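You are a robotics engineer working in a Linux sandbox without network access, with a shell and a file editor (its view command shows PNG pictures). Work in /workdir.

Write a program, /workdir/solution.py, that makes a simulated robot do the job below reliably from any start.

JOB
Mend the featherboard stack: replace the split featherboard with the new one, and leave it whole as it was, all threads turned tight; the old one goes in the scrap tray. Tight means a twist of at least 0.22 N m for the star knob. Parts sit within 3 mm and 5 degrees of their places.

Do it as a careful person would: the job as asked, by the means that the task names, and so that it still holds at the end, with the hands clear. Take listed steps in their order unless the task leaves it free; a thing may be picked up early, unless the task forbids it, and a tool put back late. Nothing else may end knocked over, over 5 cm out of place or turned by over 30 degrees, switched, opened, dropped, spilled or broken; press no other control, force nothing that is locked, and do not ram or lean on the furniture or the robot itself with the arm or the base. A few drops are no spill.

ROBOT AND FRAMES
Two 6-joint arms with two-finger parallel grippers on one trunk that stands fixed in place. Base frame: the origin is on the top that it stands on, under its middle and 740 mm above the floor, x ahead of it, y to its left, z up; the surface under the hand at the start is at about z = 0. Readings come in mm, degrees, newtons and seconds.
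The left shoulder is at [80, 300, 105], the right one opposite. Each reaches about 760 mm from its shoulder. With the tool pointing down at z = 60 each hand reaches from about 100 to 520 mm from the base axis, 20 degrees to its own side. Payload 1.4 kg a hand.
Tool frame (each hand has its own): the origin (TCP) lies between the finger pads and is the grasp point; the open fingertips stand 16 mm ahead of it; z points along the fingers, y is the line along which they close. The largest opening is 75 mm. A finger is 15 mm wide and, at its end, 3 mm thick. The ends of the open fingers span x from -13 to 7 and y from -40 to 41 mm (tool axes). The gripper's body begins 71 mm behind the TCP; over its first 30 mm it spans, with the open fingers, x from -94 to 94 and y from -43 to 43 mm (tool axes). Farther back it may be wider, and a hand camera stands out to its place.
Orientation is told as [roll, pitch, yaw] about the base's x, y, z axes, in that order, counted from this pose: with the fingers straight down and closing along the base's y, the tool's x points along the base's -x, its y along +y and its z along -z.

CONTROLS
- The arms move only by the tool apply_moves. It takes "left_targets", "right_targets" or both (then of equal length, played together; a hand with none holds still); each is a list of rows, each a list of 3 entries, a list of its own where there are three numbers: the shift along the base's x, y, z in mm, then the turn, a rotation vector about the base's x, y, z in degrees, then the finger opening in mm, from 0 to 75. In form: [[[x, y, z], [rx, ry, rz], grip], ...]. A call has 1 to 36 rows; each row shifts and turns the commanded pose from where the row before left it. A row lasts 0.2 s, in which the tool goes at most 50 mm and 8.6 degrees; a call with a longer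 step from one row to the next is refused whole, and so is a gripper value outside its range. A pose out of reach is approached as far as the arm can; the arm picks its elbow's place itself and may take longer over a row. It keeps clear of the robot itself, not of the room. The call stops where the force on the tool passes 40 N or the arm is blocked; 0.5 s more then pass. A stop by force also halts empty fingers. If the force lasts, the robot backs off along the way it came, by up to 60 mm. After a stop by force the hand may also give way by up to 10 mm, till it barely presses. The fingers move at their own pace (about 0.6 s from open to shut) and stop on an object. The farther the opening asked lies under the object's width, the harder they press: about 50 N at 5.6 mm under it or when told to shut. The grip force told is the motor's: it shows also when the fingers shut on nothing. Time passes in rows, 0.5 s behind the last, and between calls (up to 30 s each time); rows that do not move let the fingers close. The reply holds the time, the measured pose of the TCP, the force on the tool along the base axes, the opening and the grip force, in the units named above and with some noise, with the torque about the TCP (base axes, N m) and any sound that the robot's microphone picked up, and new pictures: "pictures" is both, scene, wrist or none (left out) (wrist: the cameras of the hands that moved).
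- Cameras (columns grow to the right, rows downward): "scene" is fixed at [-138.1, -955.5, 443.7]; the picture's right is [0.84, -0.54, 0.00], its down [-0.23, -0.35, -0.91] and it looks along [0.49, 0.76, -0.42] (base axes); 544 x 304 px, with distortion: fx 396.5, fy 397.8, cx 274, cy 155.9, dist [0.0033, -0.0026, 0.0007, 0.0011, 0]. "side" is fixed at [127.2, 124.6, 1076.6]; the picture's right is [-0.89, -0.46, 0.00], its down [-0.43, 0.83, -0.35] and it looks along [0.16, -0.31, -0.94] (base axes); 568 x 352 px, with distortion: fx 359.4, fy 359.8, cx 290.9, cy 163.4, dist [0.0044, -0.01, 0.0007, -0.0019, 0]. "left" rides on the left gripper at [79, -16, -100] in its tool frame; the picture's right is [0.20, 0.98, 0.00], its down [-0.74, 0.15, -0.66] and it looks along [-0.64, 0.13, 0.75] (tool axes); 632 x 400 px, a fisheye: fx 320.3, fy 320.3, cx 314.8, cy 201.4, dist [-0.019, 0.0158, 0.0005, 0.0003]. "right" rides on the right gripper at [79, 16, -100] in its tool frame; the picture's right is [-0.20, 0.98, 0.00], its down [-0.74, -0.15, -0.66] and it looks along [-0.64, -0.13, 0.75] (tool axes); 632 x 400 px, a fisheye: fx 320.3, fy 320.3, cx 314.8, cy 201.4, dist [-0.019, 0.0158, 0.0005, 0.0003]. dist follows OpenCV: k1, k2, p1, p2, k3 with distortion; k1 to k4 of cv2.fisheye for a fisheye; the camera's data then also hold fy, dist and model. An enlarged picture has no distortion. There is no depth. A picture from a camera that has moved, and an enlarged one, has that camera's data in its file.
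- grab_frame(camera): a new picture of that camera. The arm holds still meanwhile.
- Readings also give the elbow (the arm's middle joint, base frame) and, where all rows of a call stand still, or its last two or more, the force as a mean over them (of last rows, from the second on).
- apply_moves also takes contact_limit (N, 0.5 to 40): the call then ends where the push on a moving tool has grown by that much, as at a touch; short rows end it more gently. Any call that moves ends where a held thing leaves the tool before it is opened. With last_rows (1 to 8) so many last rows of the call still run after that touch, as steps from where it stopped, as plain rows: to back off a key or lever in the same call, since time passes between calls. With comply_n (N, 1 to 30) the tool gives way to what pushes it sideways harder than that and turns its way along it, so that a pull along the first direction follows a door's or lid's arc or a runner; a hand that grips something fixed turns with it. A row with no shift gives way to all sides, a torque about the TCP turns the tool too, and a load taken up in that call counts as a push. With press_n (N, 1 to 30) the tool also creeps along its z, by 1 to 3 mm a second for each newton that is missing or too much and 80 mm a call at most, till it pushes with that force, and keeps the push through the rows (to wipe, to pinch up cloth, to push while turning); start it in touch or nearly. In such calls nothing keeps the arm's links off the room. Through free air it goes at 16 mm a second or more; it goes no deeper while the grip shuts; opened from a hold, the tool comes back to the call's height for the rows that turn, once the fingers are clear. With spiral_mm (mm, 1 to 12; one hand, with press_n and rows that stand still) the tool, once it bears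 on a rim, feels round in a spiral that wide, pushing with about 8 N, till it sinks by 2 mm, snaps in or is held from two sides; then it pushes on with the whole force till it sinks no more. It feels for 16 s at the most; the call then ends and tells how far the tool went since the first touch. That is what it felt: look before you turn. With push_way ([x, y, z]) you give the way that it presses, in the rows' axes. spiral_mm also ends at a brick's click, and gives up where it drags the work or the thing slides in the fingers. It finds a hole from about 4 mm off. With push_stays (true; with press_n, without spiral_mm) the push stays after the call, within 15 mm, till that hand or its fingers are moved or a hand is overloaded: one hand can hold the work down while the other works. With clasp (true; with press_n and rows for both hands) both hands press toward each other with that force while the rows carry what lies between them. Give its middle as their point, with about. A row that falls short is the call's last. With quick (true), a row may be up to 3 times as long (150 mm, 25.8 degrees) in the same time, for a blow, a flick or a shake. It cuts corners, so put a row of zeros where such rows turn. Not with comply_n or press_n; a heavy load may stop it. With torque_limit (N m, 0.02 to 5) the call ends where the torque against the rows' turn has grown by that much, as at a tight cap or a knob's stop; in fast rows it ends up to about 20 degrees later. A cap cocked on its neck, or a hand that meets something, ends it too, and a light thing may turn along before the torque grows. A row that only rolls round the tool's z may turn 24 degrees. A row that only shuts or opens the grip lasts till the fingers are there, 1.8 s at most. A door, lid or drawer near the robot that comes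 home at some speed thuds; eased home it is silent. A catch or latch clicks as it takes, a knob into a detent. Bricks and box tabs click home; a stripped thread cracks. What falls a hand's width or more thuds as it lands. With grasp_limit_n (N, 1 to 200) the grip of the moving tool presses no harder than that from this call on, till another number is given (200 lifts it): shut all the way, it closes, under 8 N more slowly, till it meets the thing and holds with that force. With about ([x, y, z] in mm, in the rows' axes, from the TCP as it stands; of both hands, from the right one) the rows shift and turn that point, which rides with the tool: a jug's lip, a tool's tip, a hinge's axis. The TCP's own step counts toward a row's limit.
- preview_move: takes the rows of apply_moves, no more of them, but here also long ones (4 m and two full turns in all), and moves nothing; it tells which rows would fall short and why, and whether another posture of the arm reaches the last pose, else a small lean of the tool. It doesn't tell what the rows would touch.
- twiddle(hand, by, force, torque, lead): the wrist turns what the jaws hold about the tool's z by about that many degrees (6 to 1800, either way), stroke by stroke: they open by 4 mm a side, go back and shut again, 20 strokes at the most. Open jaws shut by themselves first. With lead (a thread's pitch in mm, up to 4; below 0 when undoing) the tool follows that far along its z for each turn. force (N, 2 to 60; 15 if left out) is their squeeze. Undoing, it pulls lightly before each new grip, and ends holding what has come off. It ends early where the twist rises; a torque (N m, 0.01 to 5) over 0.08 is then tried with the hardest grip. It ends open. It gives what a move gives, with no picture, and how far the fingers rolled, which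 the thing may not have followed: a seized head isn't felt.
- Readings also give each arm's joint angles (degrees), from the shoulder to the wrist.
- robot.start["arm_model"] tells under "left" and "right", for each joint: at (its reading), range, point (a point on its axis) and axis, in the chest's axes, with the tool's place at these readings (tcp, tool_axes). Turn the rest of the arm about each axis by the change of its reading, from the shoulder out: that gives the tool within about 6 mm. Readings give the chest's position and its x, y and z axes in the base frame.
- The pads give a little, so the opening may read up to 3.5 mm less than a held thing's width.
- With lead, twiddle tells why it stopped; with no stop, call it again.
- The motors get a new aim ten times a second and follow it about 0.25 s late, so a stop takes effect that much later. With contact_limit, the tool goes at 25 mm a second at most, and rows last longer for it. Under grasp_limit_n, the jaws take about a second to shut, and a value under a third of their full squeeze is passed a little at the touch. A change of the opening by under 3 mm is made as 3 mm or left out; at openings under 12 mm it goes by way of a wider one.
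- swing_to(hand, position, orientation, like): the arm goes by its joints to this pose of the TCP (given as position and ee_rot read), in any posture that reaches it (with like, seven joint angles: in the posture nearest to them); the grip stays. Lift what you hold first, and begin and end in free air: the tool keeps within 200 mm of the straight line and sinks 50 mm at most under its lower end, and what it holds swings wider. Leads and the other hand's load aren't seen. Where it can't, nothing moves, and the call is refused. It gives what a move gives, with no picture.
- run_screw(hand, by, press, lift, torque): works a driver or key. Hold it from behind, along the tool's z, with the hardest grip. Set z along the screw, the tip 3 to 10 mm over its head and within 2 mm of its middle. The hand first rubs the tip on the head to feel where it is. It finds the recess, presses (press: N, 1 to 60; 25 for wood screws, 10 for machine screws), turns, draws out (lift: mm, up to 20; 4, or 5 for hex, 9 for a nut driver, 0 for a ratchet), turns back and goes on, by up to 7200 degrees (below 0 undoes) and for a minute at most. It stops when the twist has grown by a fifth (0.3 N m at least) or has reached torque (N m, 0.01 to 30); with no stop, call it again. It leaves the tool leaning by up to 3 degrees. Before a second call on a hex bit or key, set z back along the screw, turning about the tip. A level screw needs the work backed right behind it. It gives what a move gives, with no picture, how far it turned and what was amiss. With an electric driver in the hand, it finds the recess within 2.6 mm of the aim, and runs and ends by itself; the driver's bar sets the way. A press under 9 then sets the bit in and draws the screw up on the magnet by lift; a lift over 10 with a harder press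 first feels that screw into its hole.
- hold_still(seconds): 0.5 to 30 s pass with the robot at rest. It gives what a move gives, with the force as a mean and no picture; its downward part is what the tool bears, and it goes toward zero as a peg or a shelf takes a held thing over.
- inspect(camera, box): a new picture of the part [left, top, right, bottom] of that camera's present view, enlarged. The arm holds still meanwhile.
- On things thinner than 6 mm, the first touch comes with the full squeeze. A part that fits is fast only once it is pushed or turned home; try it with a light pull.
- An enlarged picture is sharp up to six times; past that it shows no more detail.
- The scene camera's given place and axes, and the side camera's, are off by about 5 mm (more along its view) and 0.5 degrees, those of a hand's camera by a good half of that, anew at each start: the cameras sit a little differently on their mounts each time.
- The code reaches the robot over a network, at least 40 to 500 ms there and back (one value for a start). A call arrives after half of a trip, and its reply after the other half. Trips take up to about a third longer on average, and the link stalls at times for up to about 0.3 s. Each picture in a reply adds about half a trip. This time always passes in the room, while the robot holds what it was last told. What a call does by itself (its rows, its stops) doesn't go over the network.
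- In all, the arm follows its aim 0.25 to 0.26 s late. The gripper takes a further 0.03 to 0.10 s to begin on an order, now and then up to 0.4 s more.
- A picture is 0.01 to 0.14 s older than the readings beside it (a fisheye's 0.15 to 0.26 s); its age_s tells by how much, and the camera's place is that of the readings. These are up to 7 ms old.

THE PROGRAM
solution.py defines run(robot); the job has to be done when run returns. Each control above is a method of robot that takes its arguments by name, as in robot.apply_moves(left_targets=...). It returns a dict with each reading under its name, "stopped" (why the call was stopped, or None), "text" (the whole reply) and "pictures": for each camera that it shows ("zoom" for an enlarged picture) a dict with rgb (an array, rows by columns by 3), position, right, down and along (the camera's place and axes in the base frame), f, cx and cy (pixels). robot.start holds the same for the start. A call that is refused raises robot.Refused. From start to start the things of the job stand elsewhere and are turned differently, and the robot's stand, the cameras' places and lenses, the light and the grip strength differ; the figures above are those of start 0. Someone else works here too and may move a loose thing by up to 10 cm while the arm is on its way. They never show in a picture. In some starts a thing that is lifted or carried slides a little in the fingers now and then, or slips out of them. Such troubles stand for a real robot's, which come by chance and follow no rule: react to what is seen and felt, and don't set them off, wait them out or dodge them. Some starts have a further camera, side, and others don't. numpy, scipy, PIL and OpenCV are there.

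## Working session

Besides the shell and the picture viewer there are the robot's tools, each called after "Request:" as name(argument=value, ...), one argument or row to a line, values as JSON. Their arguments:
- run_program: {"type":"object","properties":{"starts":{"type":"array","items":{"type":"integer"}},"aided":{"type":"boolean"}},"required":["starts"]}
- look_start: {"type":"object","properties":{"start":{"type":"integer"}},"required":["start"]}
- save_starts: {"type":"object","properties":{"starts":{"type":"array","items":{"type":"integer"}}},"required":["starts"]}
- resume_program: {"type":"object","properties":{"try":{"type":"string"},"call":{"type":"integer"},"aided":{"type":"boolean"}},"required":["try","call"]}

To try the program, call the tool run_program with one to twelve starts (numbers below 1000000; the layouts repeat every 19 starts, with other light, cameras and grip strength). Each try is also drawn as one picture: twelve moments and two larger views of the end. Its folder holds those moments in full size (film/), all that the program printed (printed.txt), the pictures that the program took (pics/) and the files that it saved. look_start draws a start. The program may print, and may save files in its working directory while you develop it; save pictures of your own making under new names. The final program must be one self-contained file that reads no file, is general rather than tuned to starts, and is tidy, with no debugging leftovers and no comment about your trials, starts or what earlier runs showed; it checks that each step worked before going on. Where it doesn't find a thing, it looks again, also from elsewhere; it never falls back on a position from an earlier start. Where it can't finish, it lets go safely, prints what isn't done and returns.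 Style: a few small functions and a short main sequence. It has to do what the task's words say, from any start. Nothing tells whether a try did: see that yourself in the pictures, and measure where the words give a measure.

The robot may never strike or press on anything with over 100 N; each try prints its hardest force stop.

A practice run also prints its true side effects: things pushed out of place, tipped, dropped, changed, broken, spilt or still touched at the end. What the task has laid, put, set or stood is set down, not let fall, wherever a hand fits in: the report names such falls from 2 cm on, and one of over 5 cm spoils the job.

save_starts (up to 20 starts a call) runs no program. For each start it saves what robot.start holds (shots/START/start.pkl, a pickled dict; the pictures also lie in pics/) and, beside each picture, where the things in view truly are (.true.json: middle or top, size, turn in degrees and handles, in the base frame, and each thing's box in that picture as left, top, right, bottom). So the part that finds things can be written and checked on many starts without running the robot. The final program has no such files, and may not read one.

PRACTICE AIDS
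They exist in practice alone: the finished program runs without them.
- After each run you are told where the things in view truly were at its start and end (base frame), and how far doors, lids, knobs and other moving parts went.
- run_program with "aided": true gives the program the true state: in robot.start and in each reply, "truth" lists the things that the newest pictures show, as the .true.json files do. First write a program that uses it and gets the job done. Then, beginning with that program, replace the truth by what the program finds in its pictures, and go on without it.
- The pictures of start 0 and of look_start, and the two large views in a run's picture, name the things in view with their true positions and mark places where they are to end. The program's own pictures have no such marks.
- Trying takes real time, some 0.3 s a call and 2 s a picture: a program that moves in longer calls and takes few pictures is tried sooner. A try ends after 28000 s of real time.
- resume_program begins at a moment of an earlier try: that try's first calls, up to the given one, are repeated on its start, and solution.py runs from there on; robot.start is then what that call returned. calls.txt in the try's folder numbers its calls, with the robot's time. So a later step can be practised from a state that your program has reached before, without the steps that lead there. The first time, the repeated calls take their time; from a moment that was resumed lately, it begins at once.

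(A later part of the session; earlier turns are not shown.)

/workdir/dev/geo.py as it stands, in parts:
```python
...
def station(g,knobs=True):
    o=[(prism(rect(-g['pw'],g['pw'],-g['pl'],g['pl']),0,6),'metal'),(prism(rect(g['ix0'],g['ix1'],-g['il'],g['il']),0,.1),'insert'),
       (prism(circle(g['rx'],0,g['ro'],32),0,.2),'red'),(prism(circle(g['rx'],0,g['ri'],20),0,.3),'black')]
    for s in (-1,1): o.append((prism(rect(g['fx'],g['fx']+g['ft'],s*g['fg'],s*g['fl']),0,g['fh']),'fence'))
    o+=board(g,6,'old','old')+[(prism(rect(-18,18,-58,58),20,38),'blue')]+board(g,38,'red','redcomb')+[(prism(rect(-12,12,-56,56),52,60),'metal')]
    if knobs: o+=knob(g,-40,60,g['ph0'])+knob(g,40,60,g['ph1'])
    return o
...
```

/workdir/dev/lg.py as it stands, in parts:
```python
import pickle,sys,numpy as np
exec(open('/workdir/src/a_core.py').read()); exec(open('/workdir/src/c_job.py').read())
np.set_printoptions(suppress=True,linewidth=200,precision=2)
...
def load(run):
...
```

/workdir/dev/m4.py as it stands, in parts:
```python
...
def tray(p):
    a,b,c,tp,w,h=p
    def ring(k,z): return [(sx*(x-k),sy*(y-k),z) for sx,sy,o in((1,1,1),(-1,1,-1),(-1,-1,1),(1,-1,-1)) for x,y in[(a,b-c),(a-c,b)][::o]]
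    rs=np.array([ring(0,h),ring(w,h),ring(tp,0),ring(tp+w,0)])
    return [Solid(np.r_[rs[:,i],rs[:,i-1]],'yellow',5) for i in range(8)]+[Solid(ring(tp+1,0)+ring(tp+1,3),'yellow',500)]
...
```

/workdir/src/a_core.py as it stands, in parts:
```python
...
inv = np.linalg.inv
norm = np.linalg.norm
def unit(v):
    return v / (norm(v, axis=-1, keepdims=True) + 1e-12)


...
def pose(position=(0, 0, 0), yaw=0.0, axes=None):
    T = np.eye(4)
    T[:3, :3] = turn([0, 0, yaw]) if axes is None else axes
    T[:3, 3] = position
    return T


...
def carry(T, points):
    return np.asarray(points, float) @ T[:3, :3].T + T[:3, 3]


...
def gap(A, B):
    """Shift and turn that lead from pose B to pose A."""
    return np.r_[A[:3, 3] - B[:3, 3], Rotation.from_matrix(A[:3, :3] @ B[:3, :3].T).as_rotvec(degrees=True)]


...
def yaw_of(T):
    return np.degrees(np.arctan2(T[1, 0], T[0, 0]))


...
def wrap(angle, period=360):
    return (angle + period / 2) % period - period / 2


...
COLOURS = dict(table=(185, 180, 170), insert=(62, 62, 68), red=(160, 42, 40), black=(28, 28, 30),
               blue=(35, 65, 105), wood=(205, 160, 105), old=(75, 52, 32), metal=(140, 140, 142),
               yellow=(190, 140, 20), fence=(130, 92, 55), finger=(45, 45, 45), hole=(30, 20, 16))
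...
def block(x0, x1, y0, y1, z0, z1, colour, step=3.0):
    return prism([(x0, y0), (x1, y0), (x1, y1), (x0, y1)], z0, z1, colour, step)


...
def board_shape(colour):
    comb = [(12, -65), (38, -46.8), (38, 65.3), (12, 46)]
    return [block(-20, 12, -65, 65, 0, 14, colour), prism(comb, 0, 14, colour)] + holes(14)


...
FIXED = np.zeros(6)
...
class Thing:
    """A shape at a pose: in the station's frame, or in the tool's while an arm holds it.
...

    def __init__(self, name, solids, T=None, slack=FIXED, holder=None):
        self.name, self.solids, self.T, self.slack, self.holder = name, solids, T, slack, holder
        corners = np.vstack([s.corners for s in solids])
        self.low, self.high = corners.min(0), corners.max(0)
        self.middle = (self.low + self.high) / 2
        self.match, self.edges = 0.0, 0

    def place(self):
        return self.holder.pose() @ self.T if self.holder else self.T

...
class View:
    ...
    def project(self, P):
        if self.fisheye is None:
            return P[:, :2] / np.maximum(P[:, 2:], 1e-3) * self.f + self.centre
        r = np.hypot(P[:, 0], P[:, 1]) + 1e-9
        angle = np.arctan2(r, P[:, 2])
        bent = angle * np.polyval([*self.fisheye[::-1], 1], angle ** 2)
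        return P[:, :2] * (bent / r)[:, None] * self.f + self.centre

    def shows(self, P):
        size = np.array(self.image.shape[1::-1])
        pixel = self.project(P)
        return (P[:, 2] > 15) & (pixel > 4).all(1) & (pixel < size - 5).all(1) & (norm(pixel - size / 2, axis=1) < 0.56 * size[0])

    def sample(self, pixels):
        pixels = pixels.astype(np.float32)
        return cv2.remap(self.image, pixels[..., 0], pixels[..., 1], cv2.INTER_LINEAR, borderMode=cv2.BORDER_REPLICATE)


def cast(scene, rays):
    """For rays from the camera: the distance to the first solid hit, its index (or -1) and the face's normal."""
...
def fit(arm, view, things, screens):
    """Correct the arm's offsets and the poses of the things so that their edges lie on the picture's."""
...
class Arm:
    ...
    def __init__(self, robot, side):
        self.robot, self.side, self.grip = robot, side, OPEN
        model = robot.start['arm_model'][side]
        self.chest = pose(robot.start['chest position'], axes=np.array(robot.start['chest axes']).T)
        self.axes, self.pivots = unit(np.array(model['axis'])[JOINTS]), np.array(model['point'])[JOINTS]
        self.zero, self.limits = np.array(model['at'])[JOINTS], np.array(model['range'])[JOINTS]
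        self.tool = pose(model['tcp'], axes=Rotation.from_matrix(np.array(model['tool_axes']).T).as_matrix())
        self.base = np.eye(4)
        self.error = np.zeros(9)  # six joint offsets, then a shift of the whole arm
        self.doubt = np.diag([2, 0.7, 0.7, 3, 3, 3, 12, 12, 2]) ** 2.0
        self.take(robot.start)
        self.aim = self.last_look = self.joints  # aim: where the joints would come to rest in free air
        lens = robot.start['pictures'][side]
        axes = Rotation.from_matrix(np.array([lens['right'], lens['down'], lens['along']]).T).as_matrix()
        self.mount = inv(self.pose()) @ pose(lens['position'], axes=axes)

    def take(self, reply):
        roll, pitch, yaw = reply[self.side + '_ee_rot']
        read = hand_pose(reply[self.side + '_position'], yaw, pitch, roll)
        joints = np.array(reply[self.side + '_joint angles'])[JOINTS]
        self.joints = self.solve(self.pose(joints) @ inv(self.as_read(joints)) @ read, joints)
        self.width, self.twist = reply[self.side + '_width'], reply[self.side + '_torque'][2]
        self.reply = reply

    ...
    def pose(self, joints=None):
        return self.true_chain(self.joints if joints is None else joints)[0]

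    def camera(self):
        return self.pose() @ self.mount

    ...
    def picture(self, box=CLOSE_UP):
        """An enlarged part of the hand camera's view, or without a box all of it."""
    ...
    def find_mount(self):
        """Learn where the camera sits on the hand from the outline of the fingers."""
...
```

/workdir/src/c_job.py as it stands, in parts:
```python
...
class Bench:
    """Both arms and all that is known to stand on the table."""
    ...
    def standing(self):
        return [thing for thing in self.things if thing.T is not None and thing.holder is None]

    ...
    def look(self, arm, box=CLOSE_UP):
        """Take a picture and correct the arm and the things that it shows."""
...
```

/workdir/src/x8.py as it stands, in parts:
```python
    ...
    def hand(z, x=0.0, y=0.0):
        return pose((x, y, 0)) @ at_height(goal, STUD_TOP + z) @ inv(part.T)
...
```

View /workdir/v/a.png

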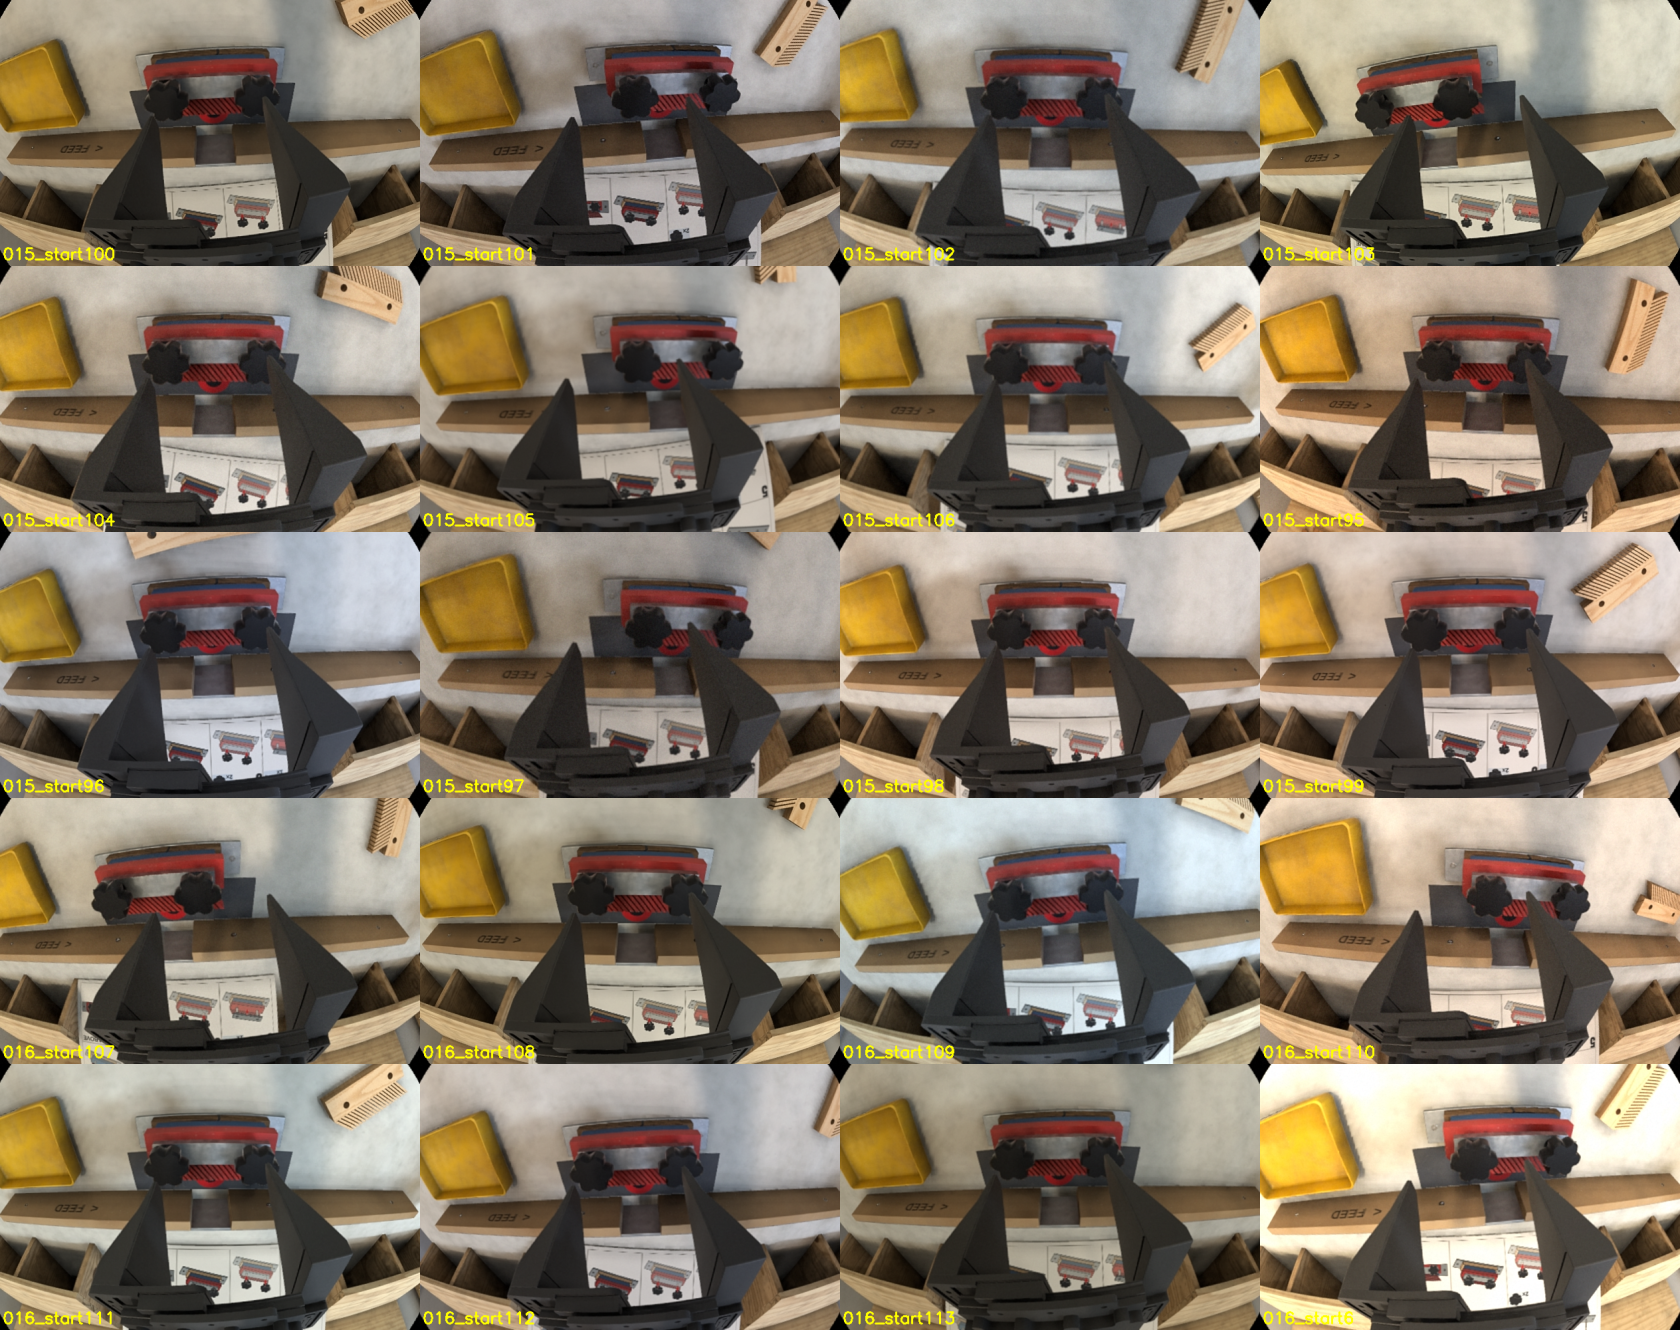

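```bash
cd /workdir && cat > src/b_find.py <<'EOF'


# ---------------------------------------------------------------- finding things

CELL = 3.0


def tint(colours):
    """Colours on a scale on which light and shade count for little."""
    logs = np.log(np.asarray(colours, np.float32) + 15)
    return logs - 0.7 * logs.mean(-1, keepdims=True)


def stencil(thing, yaw):
    """The thing's outline on a plan, as a filter that compares its inside with a rim round it."""
    half = int(norm(np.maximum(-thing.low, thing.high)[:2]) / CELL) + 5
    inside = np.zeros((2 * half + 1, 2 * half + 1), np.float32)
    for solid in thing.solids:
        corners = carry(pose(yaw=yaw), solid.corners)[:, :2] / CELL + half
        cv2.fillConvexPoly(inside, cv2.convexHull(np.rint(corners * 16).astype(np.int32)), 1, shift=4)
    rim = cv2.dilate(inside, cv2.getStructuringElement(cv2.MORPH_ELLIPSE, (9, 9))) - inside
    return inside / inside.sum() - rim / rim.sum()


def guesses(view, camera, thing, screens, base=0.0, count=4):
    """Likely poses of a thing that lies at the height base, with how well its colour fills its outline there."""
    x, y = np.meshgrid(*[middle + np.arange(-390, 390, CELL) for middle in camera[:2, 3]])
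    P = carry(inv(camera), np.c_[x.ravel(), y.ravel(), np.full(x.size, base + 0.7 * thing.high[2])])
    free = view.shows(P)
    free[free] = cast([(solid, inv(camera) @ s.place()) for s in screens for solid in s.solids], unit(P[free]))[1] < 0
    free = free.reshape(x.shape)
    colours = tint(view.sample(view.project(P).reshape(*x.shape, 2)))
    colours -= np.median(colours[free & (np.hypot(x - x.mean(), y - y.mean()) < 220)], axis=0)
    wanted = tint(COLOURS[thing.solids[0].colour]) - tint(COLOURS['table'])
    share = colours @ wanted / (wanted @ wanted)
    likeness = np.clip(1.5 * (share - norm(colours - share[..., None] * wanted, axis=2) / norm(wanted)), 0, 1) * free

    found = []
    for yaw in range(0, thing.period, 5):
        score = cv2.filter2D(likeness.astype(np.float32), -1, stencil(thing, yaw), borderType=cv2.BORDER_CONSTANT)
        k = score.argmax()
        found.append((score.flat[k], pose((x.flat[k], y.flat[k], base), yaw)))
    best = []
    for score, T in sorted(found, key=lambda guess: -guess[0]):
        if all(norm((T - other)[:2, 3]) > 25 or abs(wrap(yaw_of(T) - yaw_of(other), thing.period)) > 22 for _, other in best):
            best.append((score, T))
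    return best[:count]
EOF
cat > dev/f1.py <<'EOF'
import pickle,sys,glob,time,numpy as np
for f in ('a_core','c_job','b_find'): exec(open(f'/workdir/src/{f}.py').read())
np.set_printoptions(suppress=True,linewidth=200,precision=2)
class Fake:
    def __init__(s,run):
        s.L=[e for e in pickle.load(open(f'{run}/log.pkl','rb')) if e[0]!='fit']; s.start=s.L[0][2]; s.i=1
    def inspect(s,**k): return s.nxt()
    def grab_frame(s,**k): return s.nxt()
    def nxt(s):
        s.i+=1; return s.L[s.i-1][2]
    def move(s,arm):
        while s.L[s.i][0]=='apply_moves': arm.take(s.nxt())
def truth(r):
    tr={}
    for e in r.L:
        for t in e[2].get('truth',[]):
            if 'centre' in t: tr.setdefault(t['name'],t)
    return tr
def lock(bench,arm,view,verbose=False):
    W=[Thing(t.name,t.solids,t.T) for t in (bench.station,bench.split,bench.spacer,bench.red,bench.bar)]
    d0=arm.doubt; res=[]
    for sc,T in guesses(view,arm.camera(),bench.red,[arm.hand()],38):
        arm.base=bench.red.seat@inv(T); arm.error=np.zeros(9)
        for i in range(3):
            arm.doubt=d0; fit(arm,view,W,[arm.hand()]+bench.knobs)
        n=sum(t.edges for t in W); m=sum(t.match*t.edges for t in W)/max(n,1)
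        res.append((m,n,sc,arm.base,arm.error.copy(),arm.doubt))
        arm.base=np.eye(4); arm.error=np.zeros(9)
    if verbose: print('   ',' '.join(f'[{sc:.2f} yaw {-yaw_of(b):.0f} m {m:.2f}/{n}]' for m,n,sc,b,e,d in res))
    m,n,sc,arm.base,arm.error,arm.doubt=max(res,key=lambda r:r[0])
    arm.doubt=arm.doubt*4
    return m
if __name__=='__main__':
  for run in sorted(glob.glob('runs/01[56]_*')):
    r=Fake(run); bench=Bench(r); arm=bench.right; tr=truth(r); bench.tray.period=180
    r.move(arm); arm.find_mount(); r.move(arm)
    t=time.time(); view=arm.picture(None); print(run); m=lock(bench,arm,view,True)
    print('    lock',round(m,2),inv(arm.base)[:2,3],arm.error,round(time.time()-t,1))
    for k in range(2):
        r.move(arm); bench.look(arm)
    print('    after',[round(t.match,2) for t in bench.standing()],arm.error)
    pickle.dump((arm.base,arm.error,arm.doubt,arm.mount,arm.last_look,r.i,[t.T for t in bench.things]),open(run+'/lock.pkl','wb'))
EOF
python3 dev/f1.py
```

```text
runs/015_start100
    [0.26 yaw -0 m 0.91/765] [0.24 yaw -175 m 0.20/502] [0.23 yaw 50 m 0.16/534] [0.23 yaw -125 m 0.11/559]
    lock 0.91 [ 345.04 -252.01] [-0.37 -0.37 -0.19 -0.21  0.05  0.95 -6.66 -0.75  0.24] 5.7
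    after [np.float64(0.92), np.float64(1.0), np.float64(0.27), np.float64(0.95), np.float64(1.0), np.float64(0.73), np.float64(0.95)] [-0.2  -0.33 -0.11 -0.01 -0.05  1.23 -5.54 -1.91  0.16]
runs/015_start101
    [0.19 yaw -0 m 0.83/732] [0.18 yaw -170 m 0.24/363] [0.16 yaw 25 m 0.84/732] [0.16 yaw 180 m 0.18/626]
    lock 0.84 [ 316.19 -228.17] [  3.42  -0.83  -0.21  -1.32  -4.68 -20.99 -35.47 -31.4    0.1 ] 5.1
    after [np.float64(0.17), np.float64(0.0), np.float64(0.0), np.float64(0.02), np.float64(0.38), np.float64(0.09), np.float64(0.08)] [  8.75  -0.7   -0.57  -1.79  -4.56 -15.87 -42.6  -59.98  -0.89]
runs/015_start102
    [0.24 yaw -0 m 0.89/735] [0.23 yaw 125 m 0.07/479] [0.23 yaw 50 m 0.14/549] [0.23 yaw -125 m 0.11/648]
    lock 0.89 [ 348.65 -251.16] [ 0.48 -0.21 -0.23  1.32  0.06 -2.06  4.17 -2.18  0.45] 4.7
    after [np.float64(0.95), np.float64(1.0), np.float64(0.0), np.float64(0.83), np.float64(0.95), np.float64(0.73), np.float64(0.99)] [-0.17 -0.23 -0.06  1.37  0.03 -2.68  4.14  1.8   0.28]
runs/015_start103
    [0.29 yaw 5 m 0.86/714] [0.25 yaw 175 m 0.18/534] [0.24 yaw 55 m 0.09/588] [0.24 yaw -125 m 0.11/541]
    lock 0.86 [ 350.69 -302.33] [-0.26 -0.46 -0.3   0.12 -1.56 -1.1  -4.38 -5.19  0.43] 4.5
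    after [np.float64(0.96), np.float64(1.0), np.float64(0.46), np.float64(0.96), np.float64(0.98), np.float64(0.74), np.float64(0.86)] [  5.38   0.65  -1.18  -0.09  -1.51   4.63  -6.63 -36.09   1.59]
runs/015_start104
    [0.25 yaw 55 m 0.06/436] [0.25 yaw -125 m 0.08/468] [0.24 yaw 125 m 0.15/427] [0.24 yaw -0 m 0.93/644]
    lock 0.93 [ 352.5  -248.15] [ 0.21  0.09 -0.14  2.82  0.23 -0.85 14.5   1.56  0.5 ] 4.5
    after [np.float64(0.95), np.float64(1.0), np.float64(0.0), np.float64(0.91), np.float64(1.0), np.float64(0.72), np.float64(0.96)] [-0.54  0.54 -0.37  2.8   0.19 -1.49 12.31  5.55  0.94]
runs/015_start105
    [0.18 yaw -0 m 0.86/655] [0.18 yaw -175 m 0.15/453] [0.17 yaw -45 m 0.09/499] [0.17 yaw 135 m 0.08/473]
    lock 0.86 [ 349.59 -202.23] [-0.41 -0.19 -0.22  1.59 -0.72 -0.07  5.42 -1.97  0.48] 4.7
    after [np.float64(0.94), np.float64(0.0), np.float64(0.1), np.float64(0.94), np.float64(0.95), np.float64(0.72), np.float64(0.91)] [-0.05  0.22 -0.46  1.51 -0.74  0.37  4.43 -4.96  0.76]
runs/015_start106
    [0.24 yaw 125 m 0.09/516] [0.24 yaw -0 m 0.86/683] [0.23 yaw -50 m 0.16/535] [0.23 yaw 55 m 0.10/545]
    lock 0.86 [ 350.71 -252.71] [ 0.17 -0.13 -0.23  2.07 -1.84 -2.96  9.67 -5.89  0.55] 5.3
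    after [np.float64(0.94), np.float64(0.5), np.float64(0.0), np.float64(0.91), np.float64(0.92), np.float64(0.7), np.float64(0.96)] [-0.56  0.27 -0.43  2.14 -1.83 -3.59  7.75 -2.13  1.17]
runs/015_start95
    [0.25 yaw -0 m 0.91/656] [0.24 yaw 125 m 0.08/439] [0.24 yaw 55 m 0.11/442] [0.24 yaw -50 m 0.06/646]
    lock 0.91 [ 348.   -237.93] [ 1.35  0.02 -0.16  2.72  4.19  1.13  9.45 14.35  0.51] 5.2
    after [np.float64(0.93), np.float64(1.0), np.float64(0.0), np.float64(0.96), np.float64(0.97), np.float64(0.77), np.float64(0.93)] [ 0.36  0.15 -0.15  2.74  4.16  0.31  8.6  19.47  0.63]
runs/015_start96
    [0.31 yaw -0 m 0.90/766] [0.24 yaw -175 m 0.20/469] [0.24 yaw -50 m 0.09/523] [0.24 yaw 135 m 0.10/568]
    lock 0.9 [ 343.98 -252.28] [ -0.09  -0.59  -0.28  -1.6    0.2    0.66 -13.71  -1.03   0.2 ] 4.7
    after [np.float64(0.93), np.float64(0.92), np.float64(0.26), np.float64(0.94), np.float64(0.98), np.float64(0.74), np.float64(0.97)] [ -0.33   0.37  -1.03  -1.67   0.11   0.49 -17.78  -0.55   1.28]
runs/015_start97
    [0.17 yaw -175 m 0.19/367] [0.16 yaw 20 m 0.86/649] [0.16 yaw -0 m 0.86/649] [0.14 yaw 160 m 0.05/446]
    lock 0.86 [ 320.27 -208.1 ] [  4.79  -0.42  -0.13   0.54   0.95 -16.59 -14.31 -15.66   0.21] 4.6
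    after [np.float64(0.14), np.float64(0.0), np.float64(0.0), np.float64(0.0), np.float64(0.04), np.float64(0.07), np.float64(0.09)] [  4.8    0.16  -0.81   0.7    1.06 -16.68 -15.89 -15.18   0.49]
runs/015_start98
    [0.24 yaw -0 m 0.88/745] [0.24 yaw -50 m 0.11/539] [0.24 yaw 125 m 0.11/428] [0.23 yaw 55 m 0.07/431]
    lock 0.88 [ 346.36 -247.2 ] [ 0.56 -0.29 -0.25  1.07  0.04 -0.83  0.69  1.28  0.45] 4.9
    after [np.float64(0.95), np.float64(1.0), np.float64(0.0), np.float64(0.75), np.float64(0.96), np.float64(0.72), np.float64(0.96)] [-0.43 -0.02 -0.37  1.1   0.01 -1.55 -0.73  5.57  0.6 ]
runs/015_start99
    [0.30 yaw -0 m 0.88/775] [0.24 yaw -175 m 0.24/374] [0.22 yaw 50 m 0.11/541] [0.22 yaw -125 m 0.08/521]
    lock 0.88 [ 343.12 -257.2 ] [ -0.24  -0.7   -0.31  -1.85  -1.07  -1.42 -15.71  -8.22   0.22] 4.5
    after [np.float64(0.85), np.float64(1.0), np.float64(0.26), np.float64(0.95), np.float64(0.98), np.float64(0.73), np.float64(0.97)] [ -0.07  -0.25  -0.62  -1.86  -1.08  -1.22 -17.07  -9.66   0.55]
runs/016_start107
    [0.33 yaw -0 m 0.86/753] [0.27 yaw 175 m 0.22/331] [0.26 yaw 180 m 0.22/486] [0.26 yaw -135 m 0.08/493]
    lock 0.86 [ 345.25 -303.18] [ -0.35  -0.59  -0.29  -1.54  -1.18  -0.1  -12.39  -4.54   0.22] 4.7
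    after [np.float64(0.95), np.float64(1.0), np.float64(0.23), np.float64(0.94), np.float64(0.92), np.float64(0.77), np.float64(0.97)] [ -0.33   0.11  -0.89  -1.57  -1.38   0.07 -15.06  -5.73   0.79]
runs/016_start108
    [0.24 yaw -0 m 0.91/742] [0.23 yaw -50 m 0.11/538] [0.23 yaw 125 m 0.10/450] [0.23 yaw 55 m 0.06/427]
    lock 0.91 [ 345.01 -245.91] [ 0.92 -0.24 -0.19  0.9   1.83 -0.62 -0.97  3.99  0.35] 5.0
    after [np.float64(0.94), np.float64(1.0), np.float64(0.0), np.float64(0.9), np.float64(0.92), np.float64(0.74), np.float64(0.95)] [-0.4  -0.42  0.06  1.04  1.67 -1.8  -0.45 11.06 -0.07]
runs/016_start109
    [0.25 yaw 5 m 0.88/719] [0.24 yaw 55 m 0.09/538] [0.24 yaw -120 m 0.08/430] [0.24 yaw -45 m 0.14/538]
    lock 0.88 [ 349.91 -249.79] [-0.11 -0.21 -0.24  1.42 -0.42 -0.43  4.28 -1.64  0.48] 5.1
    after [np.float64(0.95), np.float64(0.75), np.float64(0.24), np.float64(0.96), np.float64(1.0), np.float64(0.75), np.float64(0.89)] [  4.96  -0.14  -0.31   1.49  -0.52   4.69   7.28 -30.16  -0.36]
runs/016_start110
    [0.19 yaw -175 m 0.24/471] [0.18 yaw -5 m 0.90/576] [0.17 yaw 15 m 0.90/576] [0.16 yaw -45 m 0.12/489]
    lock 0.9 [ 351.55 -197.95] [-0.2  -0.   -0.13  2.76  0.1   0.97  8.68  3.81  0.48] 5.0
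    after [np.float64(0.82), np.float64(0.5), np.float64(0.0), np.float64(0.95), np.float64(0.9), np.float64(0.73), np.float64(0.94)] [-4.93  0.66 -0.59  2.84  0.33 -3.65  1.   28.02  1.25]
runs/016_start111
    [0.27 yaw -0 m 0.92/781] [0.22 yaw 175 m 0.23/423] [0.21 yaw 50 m 0.10/531] [0.21 yaw -50 m 0.17/503]
    lock 0.92 [ 344.18 -250.99] [  0.47  -0.55  -0.27  -1.16  -0.25  -1.34 -11.19  -2.9    0.24] 3.7
    after [np.float64(0.95), np.float64(1.0), np.float64(0.33), np.float64(0.91), np.float64(0.92), np.float64(0.78), np.float64(0.95)] [ -0.23  -0.61  -0.07  -1.07  -0.39  -2.06 -10.79   0.54  -0.09]
runs/016_start112
    [0.26 yaw -0 m 0.88/770] [0.25 yaw 55 m 0.06/529] [0.25 yaw -125 m 0.11/649] [0.25 yaw -50 m 0.14/537]
    lock 0.88 [ 350.67 -245.54] [-0.21 -0.09 -0.2   1.96  1.31  2.43  7.43  7.06  0.49] 4.3
    after [np.float64(0.95), np.float64(1.0), np.float64(0.26), np.float64(0.96), np.float64(0.98), np.float64(0.76), np.float64(0.89)] [ 0.75 -0.56  0.36  2.07  1.22  3.35 10.98  1.53 -0.26]
runs/016_start113
    [0.27 yaw -0 m 0.90/723] [0.24 yaw 50 m 0.18/501] [0.23 yaw -125 m 0.07/439] [0.23 yaw 125 m 0.08/483]
    lock 0.9 [ 345.68 -244.01] [ 0.48 -0.33 -0.27  0.82  1.76  1.44 -1.64  7.09  0.45] 4.3
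    after [np.float64(0.86), np.float64(1.0), np.float64(0.0), np.float64(0.85), np.float64(0.98), np.float64(0.73), np.float64(0.95)] [ 0.06 -0.11 -0.37  0.81  1.7   1.12 -2.45  9.02  0.41]
runs/016_start6
    [0.22 yaw -0 m 0.83/729] [0.21 yaw -170 m 0.21/363] [0.20 yaw 25 m 0.82/733] [0.16 yaw -40 m 0.10/510]
    lock 0.83 [ 338.91 -216.24] [ -1.65  -0.87  -0.28  -3.12  -3.69  -0.99 -25.84 -16.59   0.02] 4.6
    after [np.float64(0.85), np.float64(1.0), np.float64(0.41), np.float64(0.95), np.float64(0.93), np.float64(0.79), np.float64(0.97)] [ -0.6    0.58  -1.42  -3.23  -3.66   0.3  -30.74 -23.83   2.05]
```

```bash
cd /workdir && python3 - <<'EOF'
s=open('src/b_find.py').read()
s=s.replace("cv2.convexHull(np.rint(corners * 16).astype(np.int32)), 1, shift=4)","cv2.convexHull(np.rint(corners * 16).astype(np.int32)), int(solid.colour == thing.colour), shift=4)")
s=s.replace("COLOURS[thing.solids[0].colour]","COLOURS[thing.colour]")
open('src/b_find.py','w').write(s)
s=open('src/a_core.py').read()
s=s.replace("""    def __init__(self, name, solids, T=None, slack=FIXED, holder=None):
        self.name, self.solids, self.T, self.slack, self.holder = name, solids, T, slack, holder
""","""    def __init__(self, name, solids, T=None, slack=FIXED, holder=None, period=360):
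        self.name, self.solids, self.T, self.slack, self.holder = name, solids, T, slack, holder
        self.colour, self.period = solids[0].colour, period
""")
s=s.replace("np.diag([2, 0.7, 0.7, 3, 3, 3, 12, 12, 2])","np.diag([4, 0.7, 0.7, 3, 3, 3, 25, 25, 2])")
open('src/a_core.py','w').write(s)
s=open('dev/f1.py').read()
a=s.index('def lock'); b=s.index("if __name__")
s=s[:a]+'''def flat(T,z=0): return pose((*T[:2,3],z),yaw_of(T))
def lock(bench,arm,view,verbose=False):
    W=[Thing(t.name,t.solids,t.T) for t in (bench.station,bench.split,bench.spacer,bench.red,bench.bar)]
    d0=arm.doubt; read=arm.camera()
    top=Thing('top',board_shape('red')+[block(-12,12,-56,56,0,14,'metal')])
    for sc,T in guesses(view,read,top,[arm.hand()],38,8):
        arm.base=bench.red.seat@inv(T)
        for _ in range(2):
            arm.error=np.zeros(9)
            for i in range(3):
                arm.doubt=d0; fit(arm,view,W,[arm.hand()]+bench.knobs)
            n=sum(t.edges for t in W); m=sum(t.match*t.edges for t in W)/max(n,1)
            if verbose: print(f'[{sc:.2f} yaw {-yaw_of(arm.base):.0f} m {m:.2f}/{n}]',end=' ')
            if m<.55 or _: break
            arm.base=inv(flat(read@inv(arm.camera())))
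        if m>.55: arm.doubt=arm.doubt*4; return m
'''+s[b:]
s=s.replace("[round(t.match,2) for t in bench.standing()]","np.array([t.match for t in bench.standing()])").replace("; print(run);","; print(run[5:],end=' ');").replace("print('    lock',round(m,2),inv(arm.base)[:2,3],arm.error,round(time.time()-t,1))","print(inv(arm.base)[:2,3],round(time.time()-t,1),end=' ')").replace("print('    after',np.array([t.match for t in bench.standing()]),arm.error)","print(round(bench.station.match,2),arm.error.round(1))")
open('dev/f1.py','w').write(s)
EOF
python3 dev/f1.py
```

```text
015_start100 [0.37 yaw -0 m 0.91/765] [0.37 yaw 1 m 0.91/765] [ 348.18 -250.15] 3.1 0.92 [ 1.1 -0.3 -0.1 -0.  -0.1  1.2 -1.5 -6.7  0.2]
015_start101 [0.26 yaw -175 m 0.24/369] [0.25 yaw 10 m 0.83/732] [0.25 yaw 0 m 0.83/732] [ 342.82 -213.71] 3.6 0.96 [ -0.   -0.1  -0.7  -3.   -3.6   0.2 -21.7 -23.3   0.8]
015_start102 [0.35 yaw -0 m 0.89/735] [0.35 yaw -3 m 0.89/735] [ 351.37 -248.89] 2.9 0.95 [-2.7 -0.2 -0.1  1.4  0.  -2.7  4.3 17.   0.1]
015_start103 [0.37 yaw 5 m 0.86/714] [0.37 yaw 4 m 0.86/714] [ 352.88 -303.51] 3.3 0.96 [  4.6   0.7  -1.2  -0.1  -1.5   4.7  -4.1 -33.2   1.9]
015_start104 [0.36 yaw -0 m 0.93/644] [0.36 yaw -1 m 0.93/644] [ 355.48 -246.03] 2.9 0.94 [-1.5  0.4 -0.3  2.8  0.2 -1.4 14.7 12.6  0.8]
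015_start105 [0.26 yaw -175 m 0.18/557] [0.25 yaw 10 m 0.86/655] [0.25 yaw 0 m 0.86/655] [ 352.76 -200.47] 3.8 0.94 [ 0.3  0.2 -0.4  1.5 -0.7  0.4  8.3 -4.9  0.8]
015_start106 [0.34 yaw -0 m 0.86/683] [0.34 yaw -3 m 0.86/683] [ 354.14 -253.93] 3.1 0.94 [-3.5  0.2 -0.5  2.2 -1.8 -3.5  8.5 11.9  0.8]
015_start95 [0.35 yaw -0 m 0.91/656] [0.35 yaw -0 m 0.36/563] [0.31 yaw -175 m 0.18/573] [0.31 yaw 5 m 0.91/656] [0.31 yaw -0 m 0.91/656] [ 352.16 -234.61] 5.4 0.93 [-0.   0.1 -0.1  2.7  4.2  0.3 12.4 24.7  0.6]
015_start96 [0.39 yaw -0 m 0.90/766] [0.39 yaw 1 m 0.90/766] [ 344.24 -252.4 ] 2.5 0.93 [  0.2   0.5  -1.1  -1.7   0.1   0.3 -17.6  -3.1   1.4]
015_start97 [0.26 yaw -175 m 0.20/365] [0.24 yaw 5 m 0.86/649] [0.24 yaw -1 m 0.86/649] [ 350.28 -196.56] 3.2 0.88 [-1.2  0.5 -0.7  0.8  1.  -1.1 -2.1 11.   1.6]
015_start98 [0.36 yaw -0 m 0.88/745] [0.36 yaw -1 m 0.88/745] [ 350.94 -249.79] 3.1 0.95 [-1.8 -0.  -0.4  1.1  0.  -1.5  2.6  9.9  0.5]
015_start99 [0.36 yaw -0 m 0.88/775] [0.36 yaw -1 m 0.88/775] [ 343.95 -255.15] 3.3 0.85 [ -1.3  -0.2  -0.7  -1.9  -1.1  -1.2 -17.5  -1.8   0.6]
016_start107 [0.41 yaw -0 m 0.86/753] [0.41 yaw 0 m 0.86/753] [ 345.67 -305.22] 2.7 0.95 [ -0.1   0.1  -0.9  -1.6  -1.4   0.1 -14.8  -8.8   0.8]
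016_start108 [0.36 yaw -0 m 0.91/742] [0.36 yaw -2 m 0.91/742] [ 349.27 -243.9 ] 3.6 0.94 [-1.9 -0.4  0.   1.1  1.7 -1.8  2.3 20.6 -0.2]
016_start109 [0.35 yaw 5 m 0.88/719] [0.35 yaw 5 m 0.88/719] [ 353.09 -248.7 ] 3.4 0.95 [  4.7  -0.1  -0.3   1.5  -0.5   4.8  10.5 -28.3  -0.2]
016_start110 [0.26 yaw -175 m 0.13/655] [0.26 yaw 5 m 0.90/576] [0.26 yaw -4 m 0.90/576] [ 358.41 -196.87] 4.5 0.82 [-4.   0.5 -0.5  2.9  0.3 -3.9 10.5 25.3  1.1]
016_start111 [0.36 yaw -0 m 0.92/781] [0.36 yaw -2 m 0.92/781] [ 345.59 -252.82] 3.4 0.95 [ -2.   -0.6  -0.1  -1.1  -0.4  -2.  -11.2   7.5  -0.1]
016_start112 [0.37 yaw -0 m 0.88/770] [0.37 yaw 3 m 0.88/770] [ 353.17 -243.85] 2.4 0.95 [  3.4  -0.6   0.3   2.1   1.2   3.4  15.8 -10.4  -0.6]
016_start113 [0.36 yaw -0 m 0.90/723] [0.36 yaw 1 m 0.90/723] [ 349.14 -244.47] 2.4 0.85 [ 1.1 -0.1 -0.3  0.8  1.7  1.1  1.9  3.5  0.4]
016_start6 [0.31 yaw -175 m 0.25/356] [0.29 yaw 10 m 0.83/729] [0.29 yaw 0 m 0.83/729] [ 341.83 -213.91] 3.1 0.85 [ -0.1   0.7  -1.5  -3.3  -3.7   0.4 -27.6 -24.1   2.2]
```

```bash
cd /workdir && cat > dev/f2.py <<'EOF'
exec(open('/workdir/dev/f1.py').read().split("if __name__")[0])
import copy
def recognise(bench,arm,view,thing,true):
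    others=[t for t in bench.standing() if t is not thing]
    state=arm.error.copy(),arm.doubt; out=[]
    for sc,T in guesses(view,arm.camera(),thing,others+[arm.hand()]):
        if sc<.2: continue
        thing.T=T
        for i in range(2):
            arm.doubt=np.eye(9)*1e-6; fit(arm,view,[thing],others+[arm.hand()])
        d=gap(thing.T,true); d[5]=wrap(d[5],thing.period)
        out.append(f"[{'OK' if norm(d[:2])<15 and abs(d[5])<6 else 'no'} s{sc:.2f} m{thing.match:.2f}/{thing.edges}]")
    arm.error,arm.doubt=state; thing.T=None
    return ' '.join(out)
for run in sorted(glob.glob('runs/01[56]_*'))[int(sys.argv[2])::int(sys.argv[3])]:
    r=Fake(run); bench=Bench(r); arm=bench.right; tr=truth(r); bench.tray.period=180
    arm.base,arm.error,arm.doubt,arm.mount,arm.last_look,r.i,Ts=pickle.load(open(run+'/lock.pkl','rb'))
    for t,T in zip(bench.things,Ts): t.T=T
    y0=tr['spacer block']['centre'][1]; S=pose((-350,-y0,0)); t=tr['new featherboard']
    thing,true=(bench.new,S@pose((*t['centre'][:2],0),t['yaw']+90)@pose((-9,0,0))) if sys.argv[1]=='new' else (bench.tray,pose((-5,-290,0)))
    print(run,true[:2,3].round())
    for k in range(5):
        r.move(arm); t0=time.time(); view=bench.look(arm,None)
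        o=recognise(bench,arm,view,thing,true)
        if o: print('  ',k,o)
EOF
python3 dev/f2.py new 0 1
```

```text
runs/015_start100 [-104.  213.]
   0 [OK s0.51 m0.86/210] [no s0.47 m0.12/107] [no s0.46 m0.10/113] [no s0.46 m0.13/117]
   1 [OK s0.31 m0.89/132] [no s0.30 m0.31/195] [no s0.24 m0.24/213] [no s0.24 m0.44/142]
   2 [OK s0.66 m0.59/170] [no s0.55 m0.36/185] [no s0.44 m0.35/156] [no s0.41 m0.42/186]
   3 [no s0.49 m0.24/188] [no s0.47 m0.30/166] [no s0.47 m0.25/188] [no s0.43 m0.29/169]
   4 [no s0.52 m0.11/149] [no s0.49 m0.00/130] [no s0.47 m0.05/172] [no s0.45 m0.06/134]
runs/015_start101 [-63. 175.]
   0 [OK s0.54 m0.92/204] [no s0.49 m0.49/195] [no s0.45 m0.04/101] [no s0.45 m0.24/195]
   1 [OK s0.67 m0.87/216] [no s0.58 m0.44/214] [no s0.46 m0.45/214] [OK s0.46 m0.87/216]
   2 [OK s0.71 m0.75/208] [no s0.60 m0.42/200] [no s0.43 m0.41/169] [no s0.43 m0.38/165]
   3 [no s0.52 m0.07/172] [no s0.52 m0.28/202] [no s0.49 m0.29/202] [no s0.49 m0.25/206]
   4 [no s0.47 m0.19/214] [no s0.45 m0.15/185] [no s0.44 m0.14/197] [no s0.44 m0.21/117]
runs/015_start102 [-65. 207.]
   0 [OK s0.59 m0.93/174] [no s0.52 m0.42/184] [no s0.45 m0.16/104] [no s0.44 m0.20/196]
   1 [OK s0.67 m0.96/203] [no s0.57 m0.42/202] [no s0.43 m0.28/221] [no s0.42 m0.33/224]
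   2 [OK s0.84 m0.74/170] [no s0.71 m0.37/156] [no s0.48 m0.34/180] [no s0.48 m0.10/198]
   3 [no s0.52 m0.28/183] [no s0.52 m0.20/183] [no s0.48 m0.31/180] [no s0.44 m0.26/182]
   4 [no s0.49 m0.17/153] [no s0.48 m0.09/136] [no s0.48 m0.01/170] [no s0.46 m0.06/155]
runs/015_start103 [-142.  271.]
   0 [OK s0.59 m0.86/178] [no s0.51 m0.41/184] [no s0.49 m0.19/120] [no s0.48 m0.17/108]
   2 [OK s0.30 m0.67/150] [no s0.26 m0.18/162] [no s0.26 m0.40/161] [no s0.26 m0.25/170]
   3 [no s0.53 m0.33/175] [no s0.53 m0.09/169] [no s0.51 m0.14/176] [no s0.50 m0.23/192]
   4 [no s0.47 m0.03/174] [no s0.46 m0.14/139] [no s0.46 m0.16/207] [no s0.46 m0.05/149]
runs/015_start104 [-63. 185.]
   0 [OK s0.58 m0.88/155] [no s0.51 m0.26/164] [no s0.49 m0.08/105] [no s0.46 m0.24/197]
   1 [OK s0.55 m0.79/198] [no s0.46 m0.35/196] [no s0.35 m0.35/222] [no s0.34 m0.31/215]
   2 [OK s0.76 m0.62/187] [no s0.63 m0.28/194] [no s0.46 m0.37/158] [no s0.43 m0.15/189]
   3 [no s0.52 m0.29/186] [no s0.49 m0.33/168] [no s0.49 m0.28/189] [no s0.45 m0.28/174]
   4 [no s0.51 m0.01/136] [no s0.49 m0.20/145] [no s0.47 m0.02/122] [no s0.47 m0.08/155]
runs/015_start105 [-141.  129.]
   0 [OK s0.60 m0.96/210] [no s0.53 m0.41/214] [no s0.50 m0.23/182] [no s0.45 m0.07/133]
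   1 [OK s0.54 m0.85/165] [no s0.49 m0.50/102] [no s0.48 m0.33/126] [no s0.45 m0.05/154]
   2 [no s0.32 m0.02/153] [no s0.32 m0.06/127] [no s0.32 m0.03/163] [no s0.31 m0.06/128]
   3 [no s0.53 m0.33/236] [no s0.51 m0.28/227] [no s0.50 m0.24/196] [no s0.48 m0.22/214]
   4 [no s0.48 m0.14/189] [no s0.46 m0.14/188] [no s0.44 m0.08/155] [no s0.43 m0.09/206]
runs/015_start106 [-23. 273.]
   0 [OK s0.48 m0.84/133] [no s0.46 m0.01/104] [no s0.46 m0.14/117] [no s0.46 m0.42/159]
   1 [OK s0.61 m0.91/192] [no s0.53 m0.45/208] [no s0.41 m0.26/194] [no s0.38 m0.18/190]
   2 [OK s0.60 m0.76/208] [no s0.54 m0.44/220] [no s0.38 m0.32/211] [no s0.36 m0.09/204]
   3 [no s0.51 m0.33/171] [no s0.50 m0.28/191] [no s0.48 m0.30/185] [no s0.47 m0.30/168]
   4 [no s0.49 m0.22/143] [no s0.49 m0.03/154] [no s0.45 m0.11/180] [no s0.45 m0.04/145]
runs/015_start95 [-23. 194.]
   0 [OK s0.51 m0.97/118] [no s0.50 m0.49/157] [no s0.45 m0.13/167] [no s0.44 m0.21/111]
   1 [OK s0.65 m0.91/204] [no s0.65 m0.36/141] [no s0.64 m0.39/114] [no s0.61 m0.29/136]
   2 [OK s0.81 m0.68/181] [no s0.70 m0.29/174] [no s0.48 m0.25/197] [no s0.48 m0.38/184]
   3 [no s0.56 m0.30/191] [no s0.55 m0.29/184] [no s0.47 m0.33/165] [no s0.44 m0.25/188]
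   4 [no s0.52 m0.01/107] [no s0.49 m0.01/167] [no s0.48 m0.08/170] [no s0.44 m0.01/135]
runs/015_start96 [-82. -13.]
   0 [OK s0.69 m0.75/224] [no s0.58 m0.40/224] [no s0.48 m0.10/102] [no s0.46 m0.26/205]
   1 [OK s0.77 m0.73/214] [no s0.64 m0.36/220] [no s0.46 m0.34/207] [no s0.45 m0.32/231]
   2 [no s0.21 m0.15/103] [no s0.20 m0.21/58]
   3 [no s0.50 m0.27/182] [no s0.45 m0.35/174] [no s0.45 m0.22/178] [no s0.44 m0.19/170]
   4 [no s0.53 m0.14/158] [no s0.49 m0.01/133] [no s0.48 m0.12/179] [no s0.46 m0.04/137]
runs/015_start97 [-121.   53.]
   0 [OK s0.51 m0.71/224] [no s0.47 m0.22/195] [no s0.45 m0.22/193] [no s0.44 m0.26/213]
   1 [OK s0.77 m0.60/172] [no s0.65 m0.17/166] [no s0.64 m0.32/158] [no s0.63 m0.24/140]
   3 [no s0.53 m0.32/231] [no s0.51 m0.27/222] [no s0.50 m0.13/215] [no s0.45 m0.06/187]
   4 [no s0.47 m0.09/190] [no s0.46 m0.18/188] [no s0.46 m0.10/196] [no s0.43 m0.08/188]
runs/015_start98 [-165.   67.]
   0 [OK s0.48 m0.64/188] [no s0.46 m0.25/208] [no s0.45 m0.05/120] [no s0.45 m0.11/117]
   1 [OK s0.72 m0.66/149] [no s0.70 m0.23/160] [no s0.52 m0.45/174] [no s0.52 m0.17/166]
   3 [no s0.54 m0.29/192] [no s0.53 m0.29/191] [no s0.49 m0.32/171] [no s0.45 m0.27/175]
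   4 [no s0.51 m0.04/137] [no s0.50 m0.12/140] [no s0.47 m0.06/151] [no s0.47 m0.03/133]
runs/015_start99 [-29. 198.]
   0 [no s0.46 m0.24/210] [no s0.46 m0.17/106] [no s0.45 m0.27/211] [no s0.44 m0.13/159]
   1 [OK s0.54 m0.90/165] [no s0.49 m0.35/185] [no s0.40 m0.35/189] [no s0.40 m0.09/187]
   2 [OK s0.79 m0.79/180] [no s0.68 m0.39/182] [no s0.48 m0.13/163] [no s0.47 m0.35/173]
   3 [no s0.48 m0.22/170] [no s0.48 m0.27/193] [no s0.47 m0.23/179] [no s0.43 m0.23/190]
   4 [no s0.50 m0.13/153] [no s0.48 m0.07/178] [no s0.48 m0.06/167] [no s0.45 m0.15/169]
runs/016_start107 [-89. 305.]
   0 [OK s0.59 m0.93/195] [no s0.52 m0.43/199] [no s0.49 m0.14/147] [no s0.46 m0.20/113]
   1 [no s0.45 m0.44/180] [OK s0.45 m0.96/145] [no s0.36 m0.32/192] [no s0.34 m0.32/140]
   2 [OK s0.66 m0.68/175] [no s0.57 m0.34/175] [no s0.41 m0.36/152] [no s0.39 m0.18/164]
   3 [no s0.54 m0.33/175] [no s0.51 m0.09/163] [no s0.49 m0.11/168] [no s0.48 m0.26/170]
   4 [no s0.53 m0.26/212] [no s0.50 m0.04/178] [no s0.50 m0.27/209] [no s0.48 m0.18/158]
runs/016_start108 [-137.  200.]
   0 [OK s0.55 m0.90/207] [no s0.49 m0.49/215] [no s0.46 m0.25/205] [no s0.45 m0.12/117]
   1 [OK s0.49 m0.90/194] [no s0.38 m0.44/214] [no s0.35 m0.32/194] [no s0.32 m0.33/156]
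   2 [no s0.38 m0.30/102] [no s0.38 m0.09/159] [OK s0.38 m0.57/95] [no s0.38 m0.02/172]
   3 [no s0.53 m0.26/185] [no s0.53 m0.25/188] [no s0.49 m0.31/173] [no s0.44 m0.26/180]
   4 [no s0.50 m0.19/157] [no s0.49 m0.04/164] [no s0.48 m0.07/171] [no s0.47 m0.07/153]
runs/016_start109 [-80. 219.]
   0 [OK s0.59 m0.82/180] [no s0.50 m0.19/166] [no s0.49 m0.07/108] [no s0.46 m0.21/202]
   1 [OK s0.42 m0.88/161] [no s0.35 m0.33/163] [no s0.33 m0.40/128] [no s0.29 m0.30/225]
   2 [OK s0.67 m0.57/192] [no s0.56 m0.33/198] [no s0.41 m0.28/164] [no s0.40 m0.15/183]
   3 [no s0.53 m0.23/185] [no s0.51 m0.24/189] [no s0.49 m0.33/164] [no s0.43 m0.28/170]
   4 [no s0.49 m0.08/172] [no s0.47 m0.06/106] [no s0.46 m0.06/143] [no s0.45 m0.10/202]
runs/016_start110 [ 31. 280.]
   0 [no s0.46 m0.09/155] [no s0.45 m0.18/193] [no s0.45 m0.23/200] [no s0.45 m0.10/174]
   1 [no s0.73 m0.32/152] [no s0.70 m0.26/148] [no s0.50 m0.11/202] [no s0.47 m0.03/60]
   2 [OK s0.56 m0.60/177] [no s0.45 m0.06/188] [no s0.35 m0.28/191] [no s0.34 m0.26/212]
   3 [no s0.50 m0.31/228] [no s0.47 m0.26/217] [no s0.44 m0.24/148] [no s0.44 m0.16/182]
   4 [no s0.49 m0.11/144] [no s0.48 m0.04/141] [no s0.47 m0.15/204] [no s0.46 m0.10/166]
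runs/016_start111 [-78. 192.]
   0 [OK s0.53 m0.86/209] [no s0.49 m0.03/103] [no s0.46 m0.25/210] [no s0.46 m0.16/109]
   1 [OK s0.60 m0.72/216] [no s0.51 m0.30/210] [no s0.38 m0.24/221] [no s0.37 m0.25/215]
   2 [OK s0.78 m0.68/168] [no s0.65 m0.32/186] [no s0.50 m0.43/156] [no s0.49 m0.36/167]
   3 [no s0.50 m0.25/178] [no s0.50 m0.28/186] [no s0.50 m0.24/188] [no s0.45 m0.26/186]
   4 [no s0.50 m0.18/150] [no s0.48 m0.07/151] [no s0.46 m0.05/168] [no s0.45 m0.05/140]
runs/016_start112 [-78. 298.]
   0 [OK s0.52 m0.89/171] [no s0.47 m0.18/114] [no s0.47 m0.44/167] [no s0.46 m0.19/195]
   1 [no s0.36 m0.07/140] [no s0.35 m0.62/71] [no s0.35 m0.08/60] [no s0.32 m0.29/66]
   2 [OK s0.43 m0.81/209] [no s0.34 m0.44/186] [no s0.26 m0.22/227] [no s0.25 m0.18/226]
   3 [no s0.55 m0.30/203] [no s0.52 m0.29/197] [no s0.47 m0.34/163] [no s0.46 m0.26/192]
   4 [no s0.50 m0.11/140] [no s0.50 m0.04/133] [no s0.49 m0.07/169] [no s0.47 m0.09/150]
runs/016_start113 [-151.  101.]
   0 [OK s0.52 m0.88/145] [no s0.48 m0.10/112] [no s0.46 m0.23/196] [no s0.46 m0.17/111]
   1 [OK s0.83 m0.65/186] [no s0.67 m0.28/198] [no s0.48 m0.24/204] [no s0.47 m0.10/194]
   3 [no s0.52 m0.24/189] [no s0.50 m0.24/189] [no s0.50 m0.31/164] [no s0.45 m0.26/166]
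   4 [no s0.49 m0.08/170] [no s0.49 m0.02/106] [no s0.45 m0.00/134] [no s0.44 m0.10/198]
runs/016_start6 [-63. 175.]
   0 [no s0.51 m0.48/120] [no s0.50 m0.42/108] [no s0.45 m0.31/35] [no s0.43 m0.17/53]
   1 [OK s0.60 m0.88/217] [no s0.53 m0.45/216] [no s0.45 m0.45/216] [OK s0.44 m0.88/217]
   2 [OK s0.58 m0.75/202] [no s0.52 m0.35/197] [no s0.41 m0.29/163] [no s0.39 m0.16/166]
   3 [no s0.52 m0.08/171] [no s0.51 m0.23/204] [no s0.49 m0.10/164] [no s0.46 m0.33/205]
   4 [no s0.51 m0.42/129] [no s0.47 m0.17/206] [no s0.46 m0.15/68] [no s0.44 m0.13/197]
```

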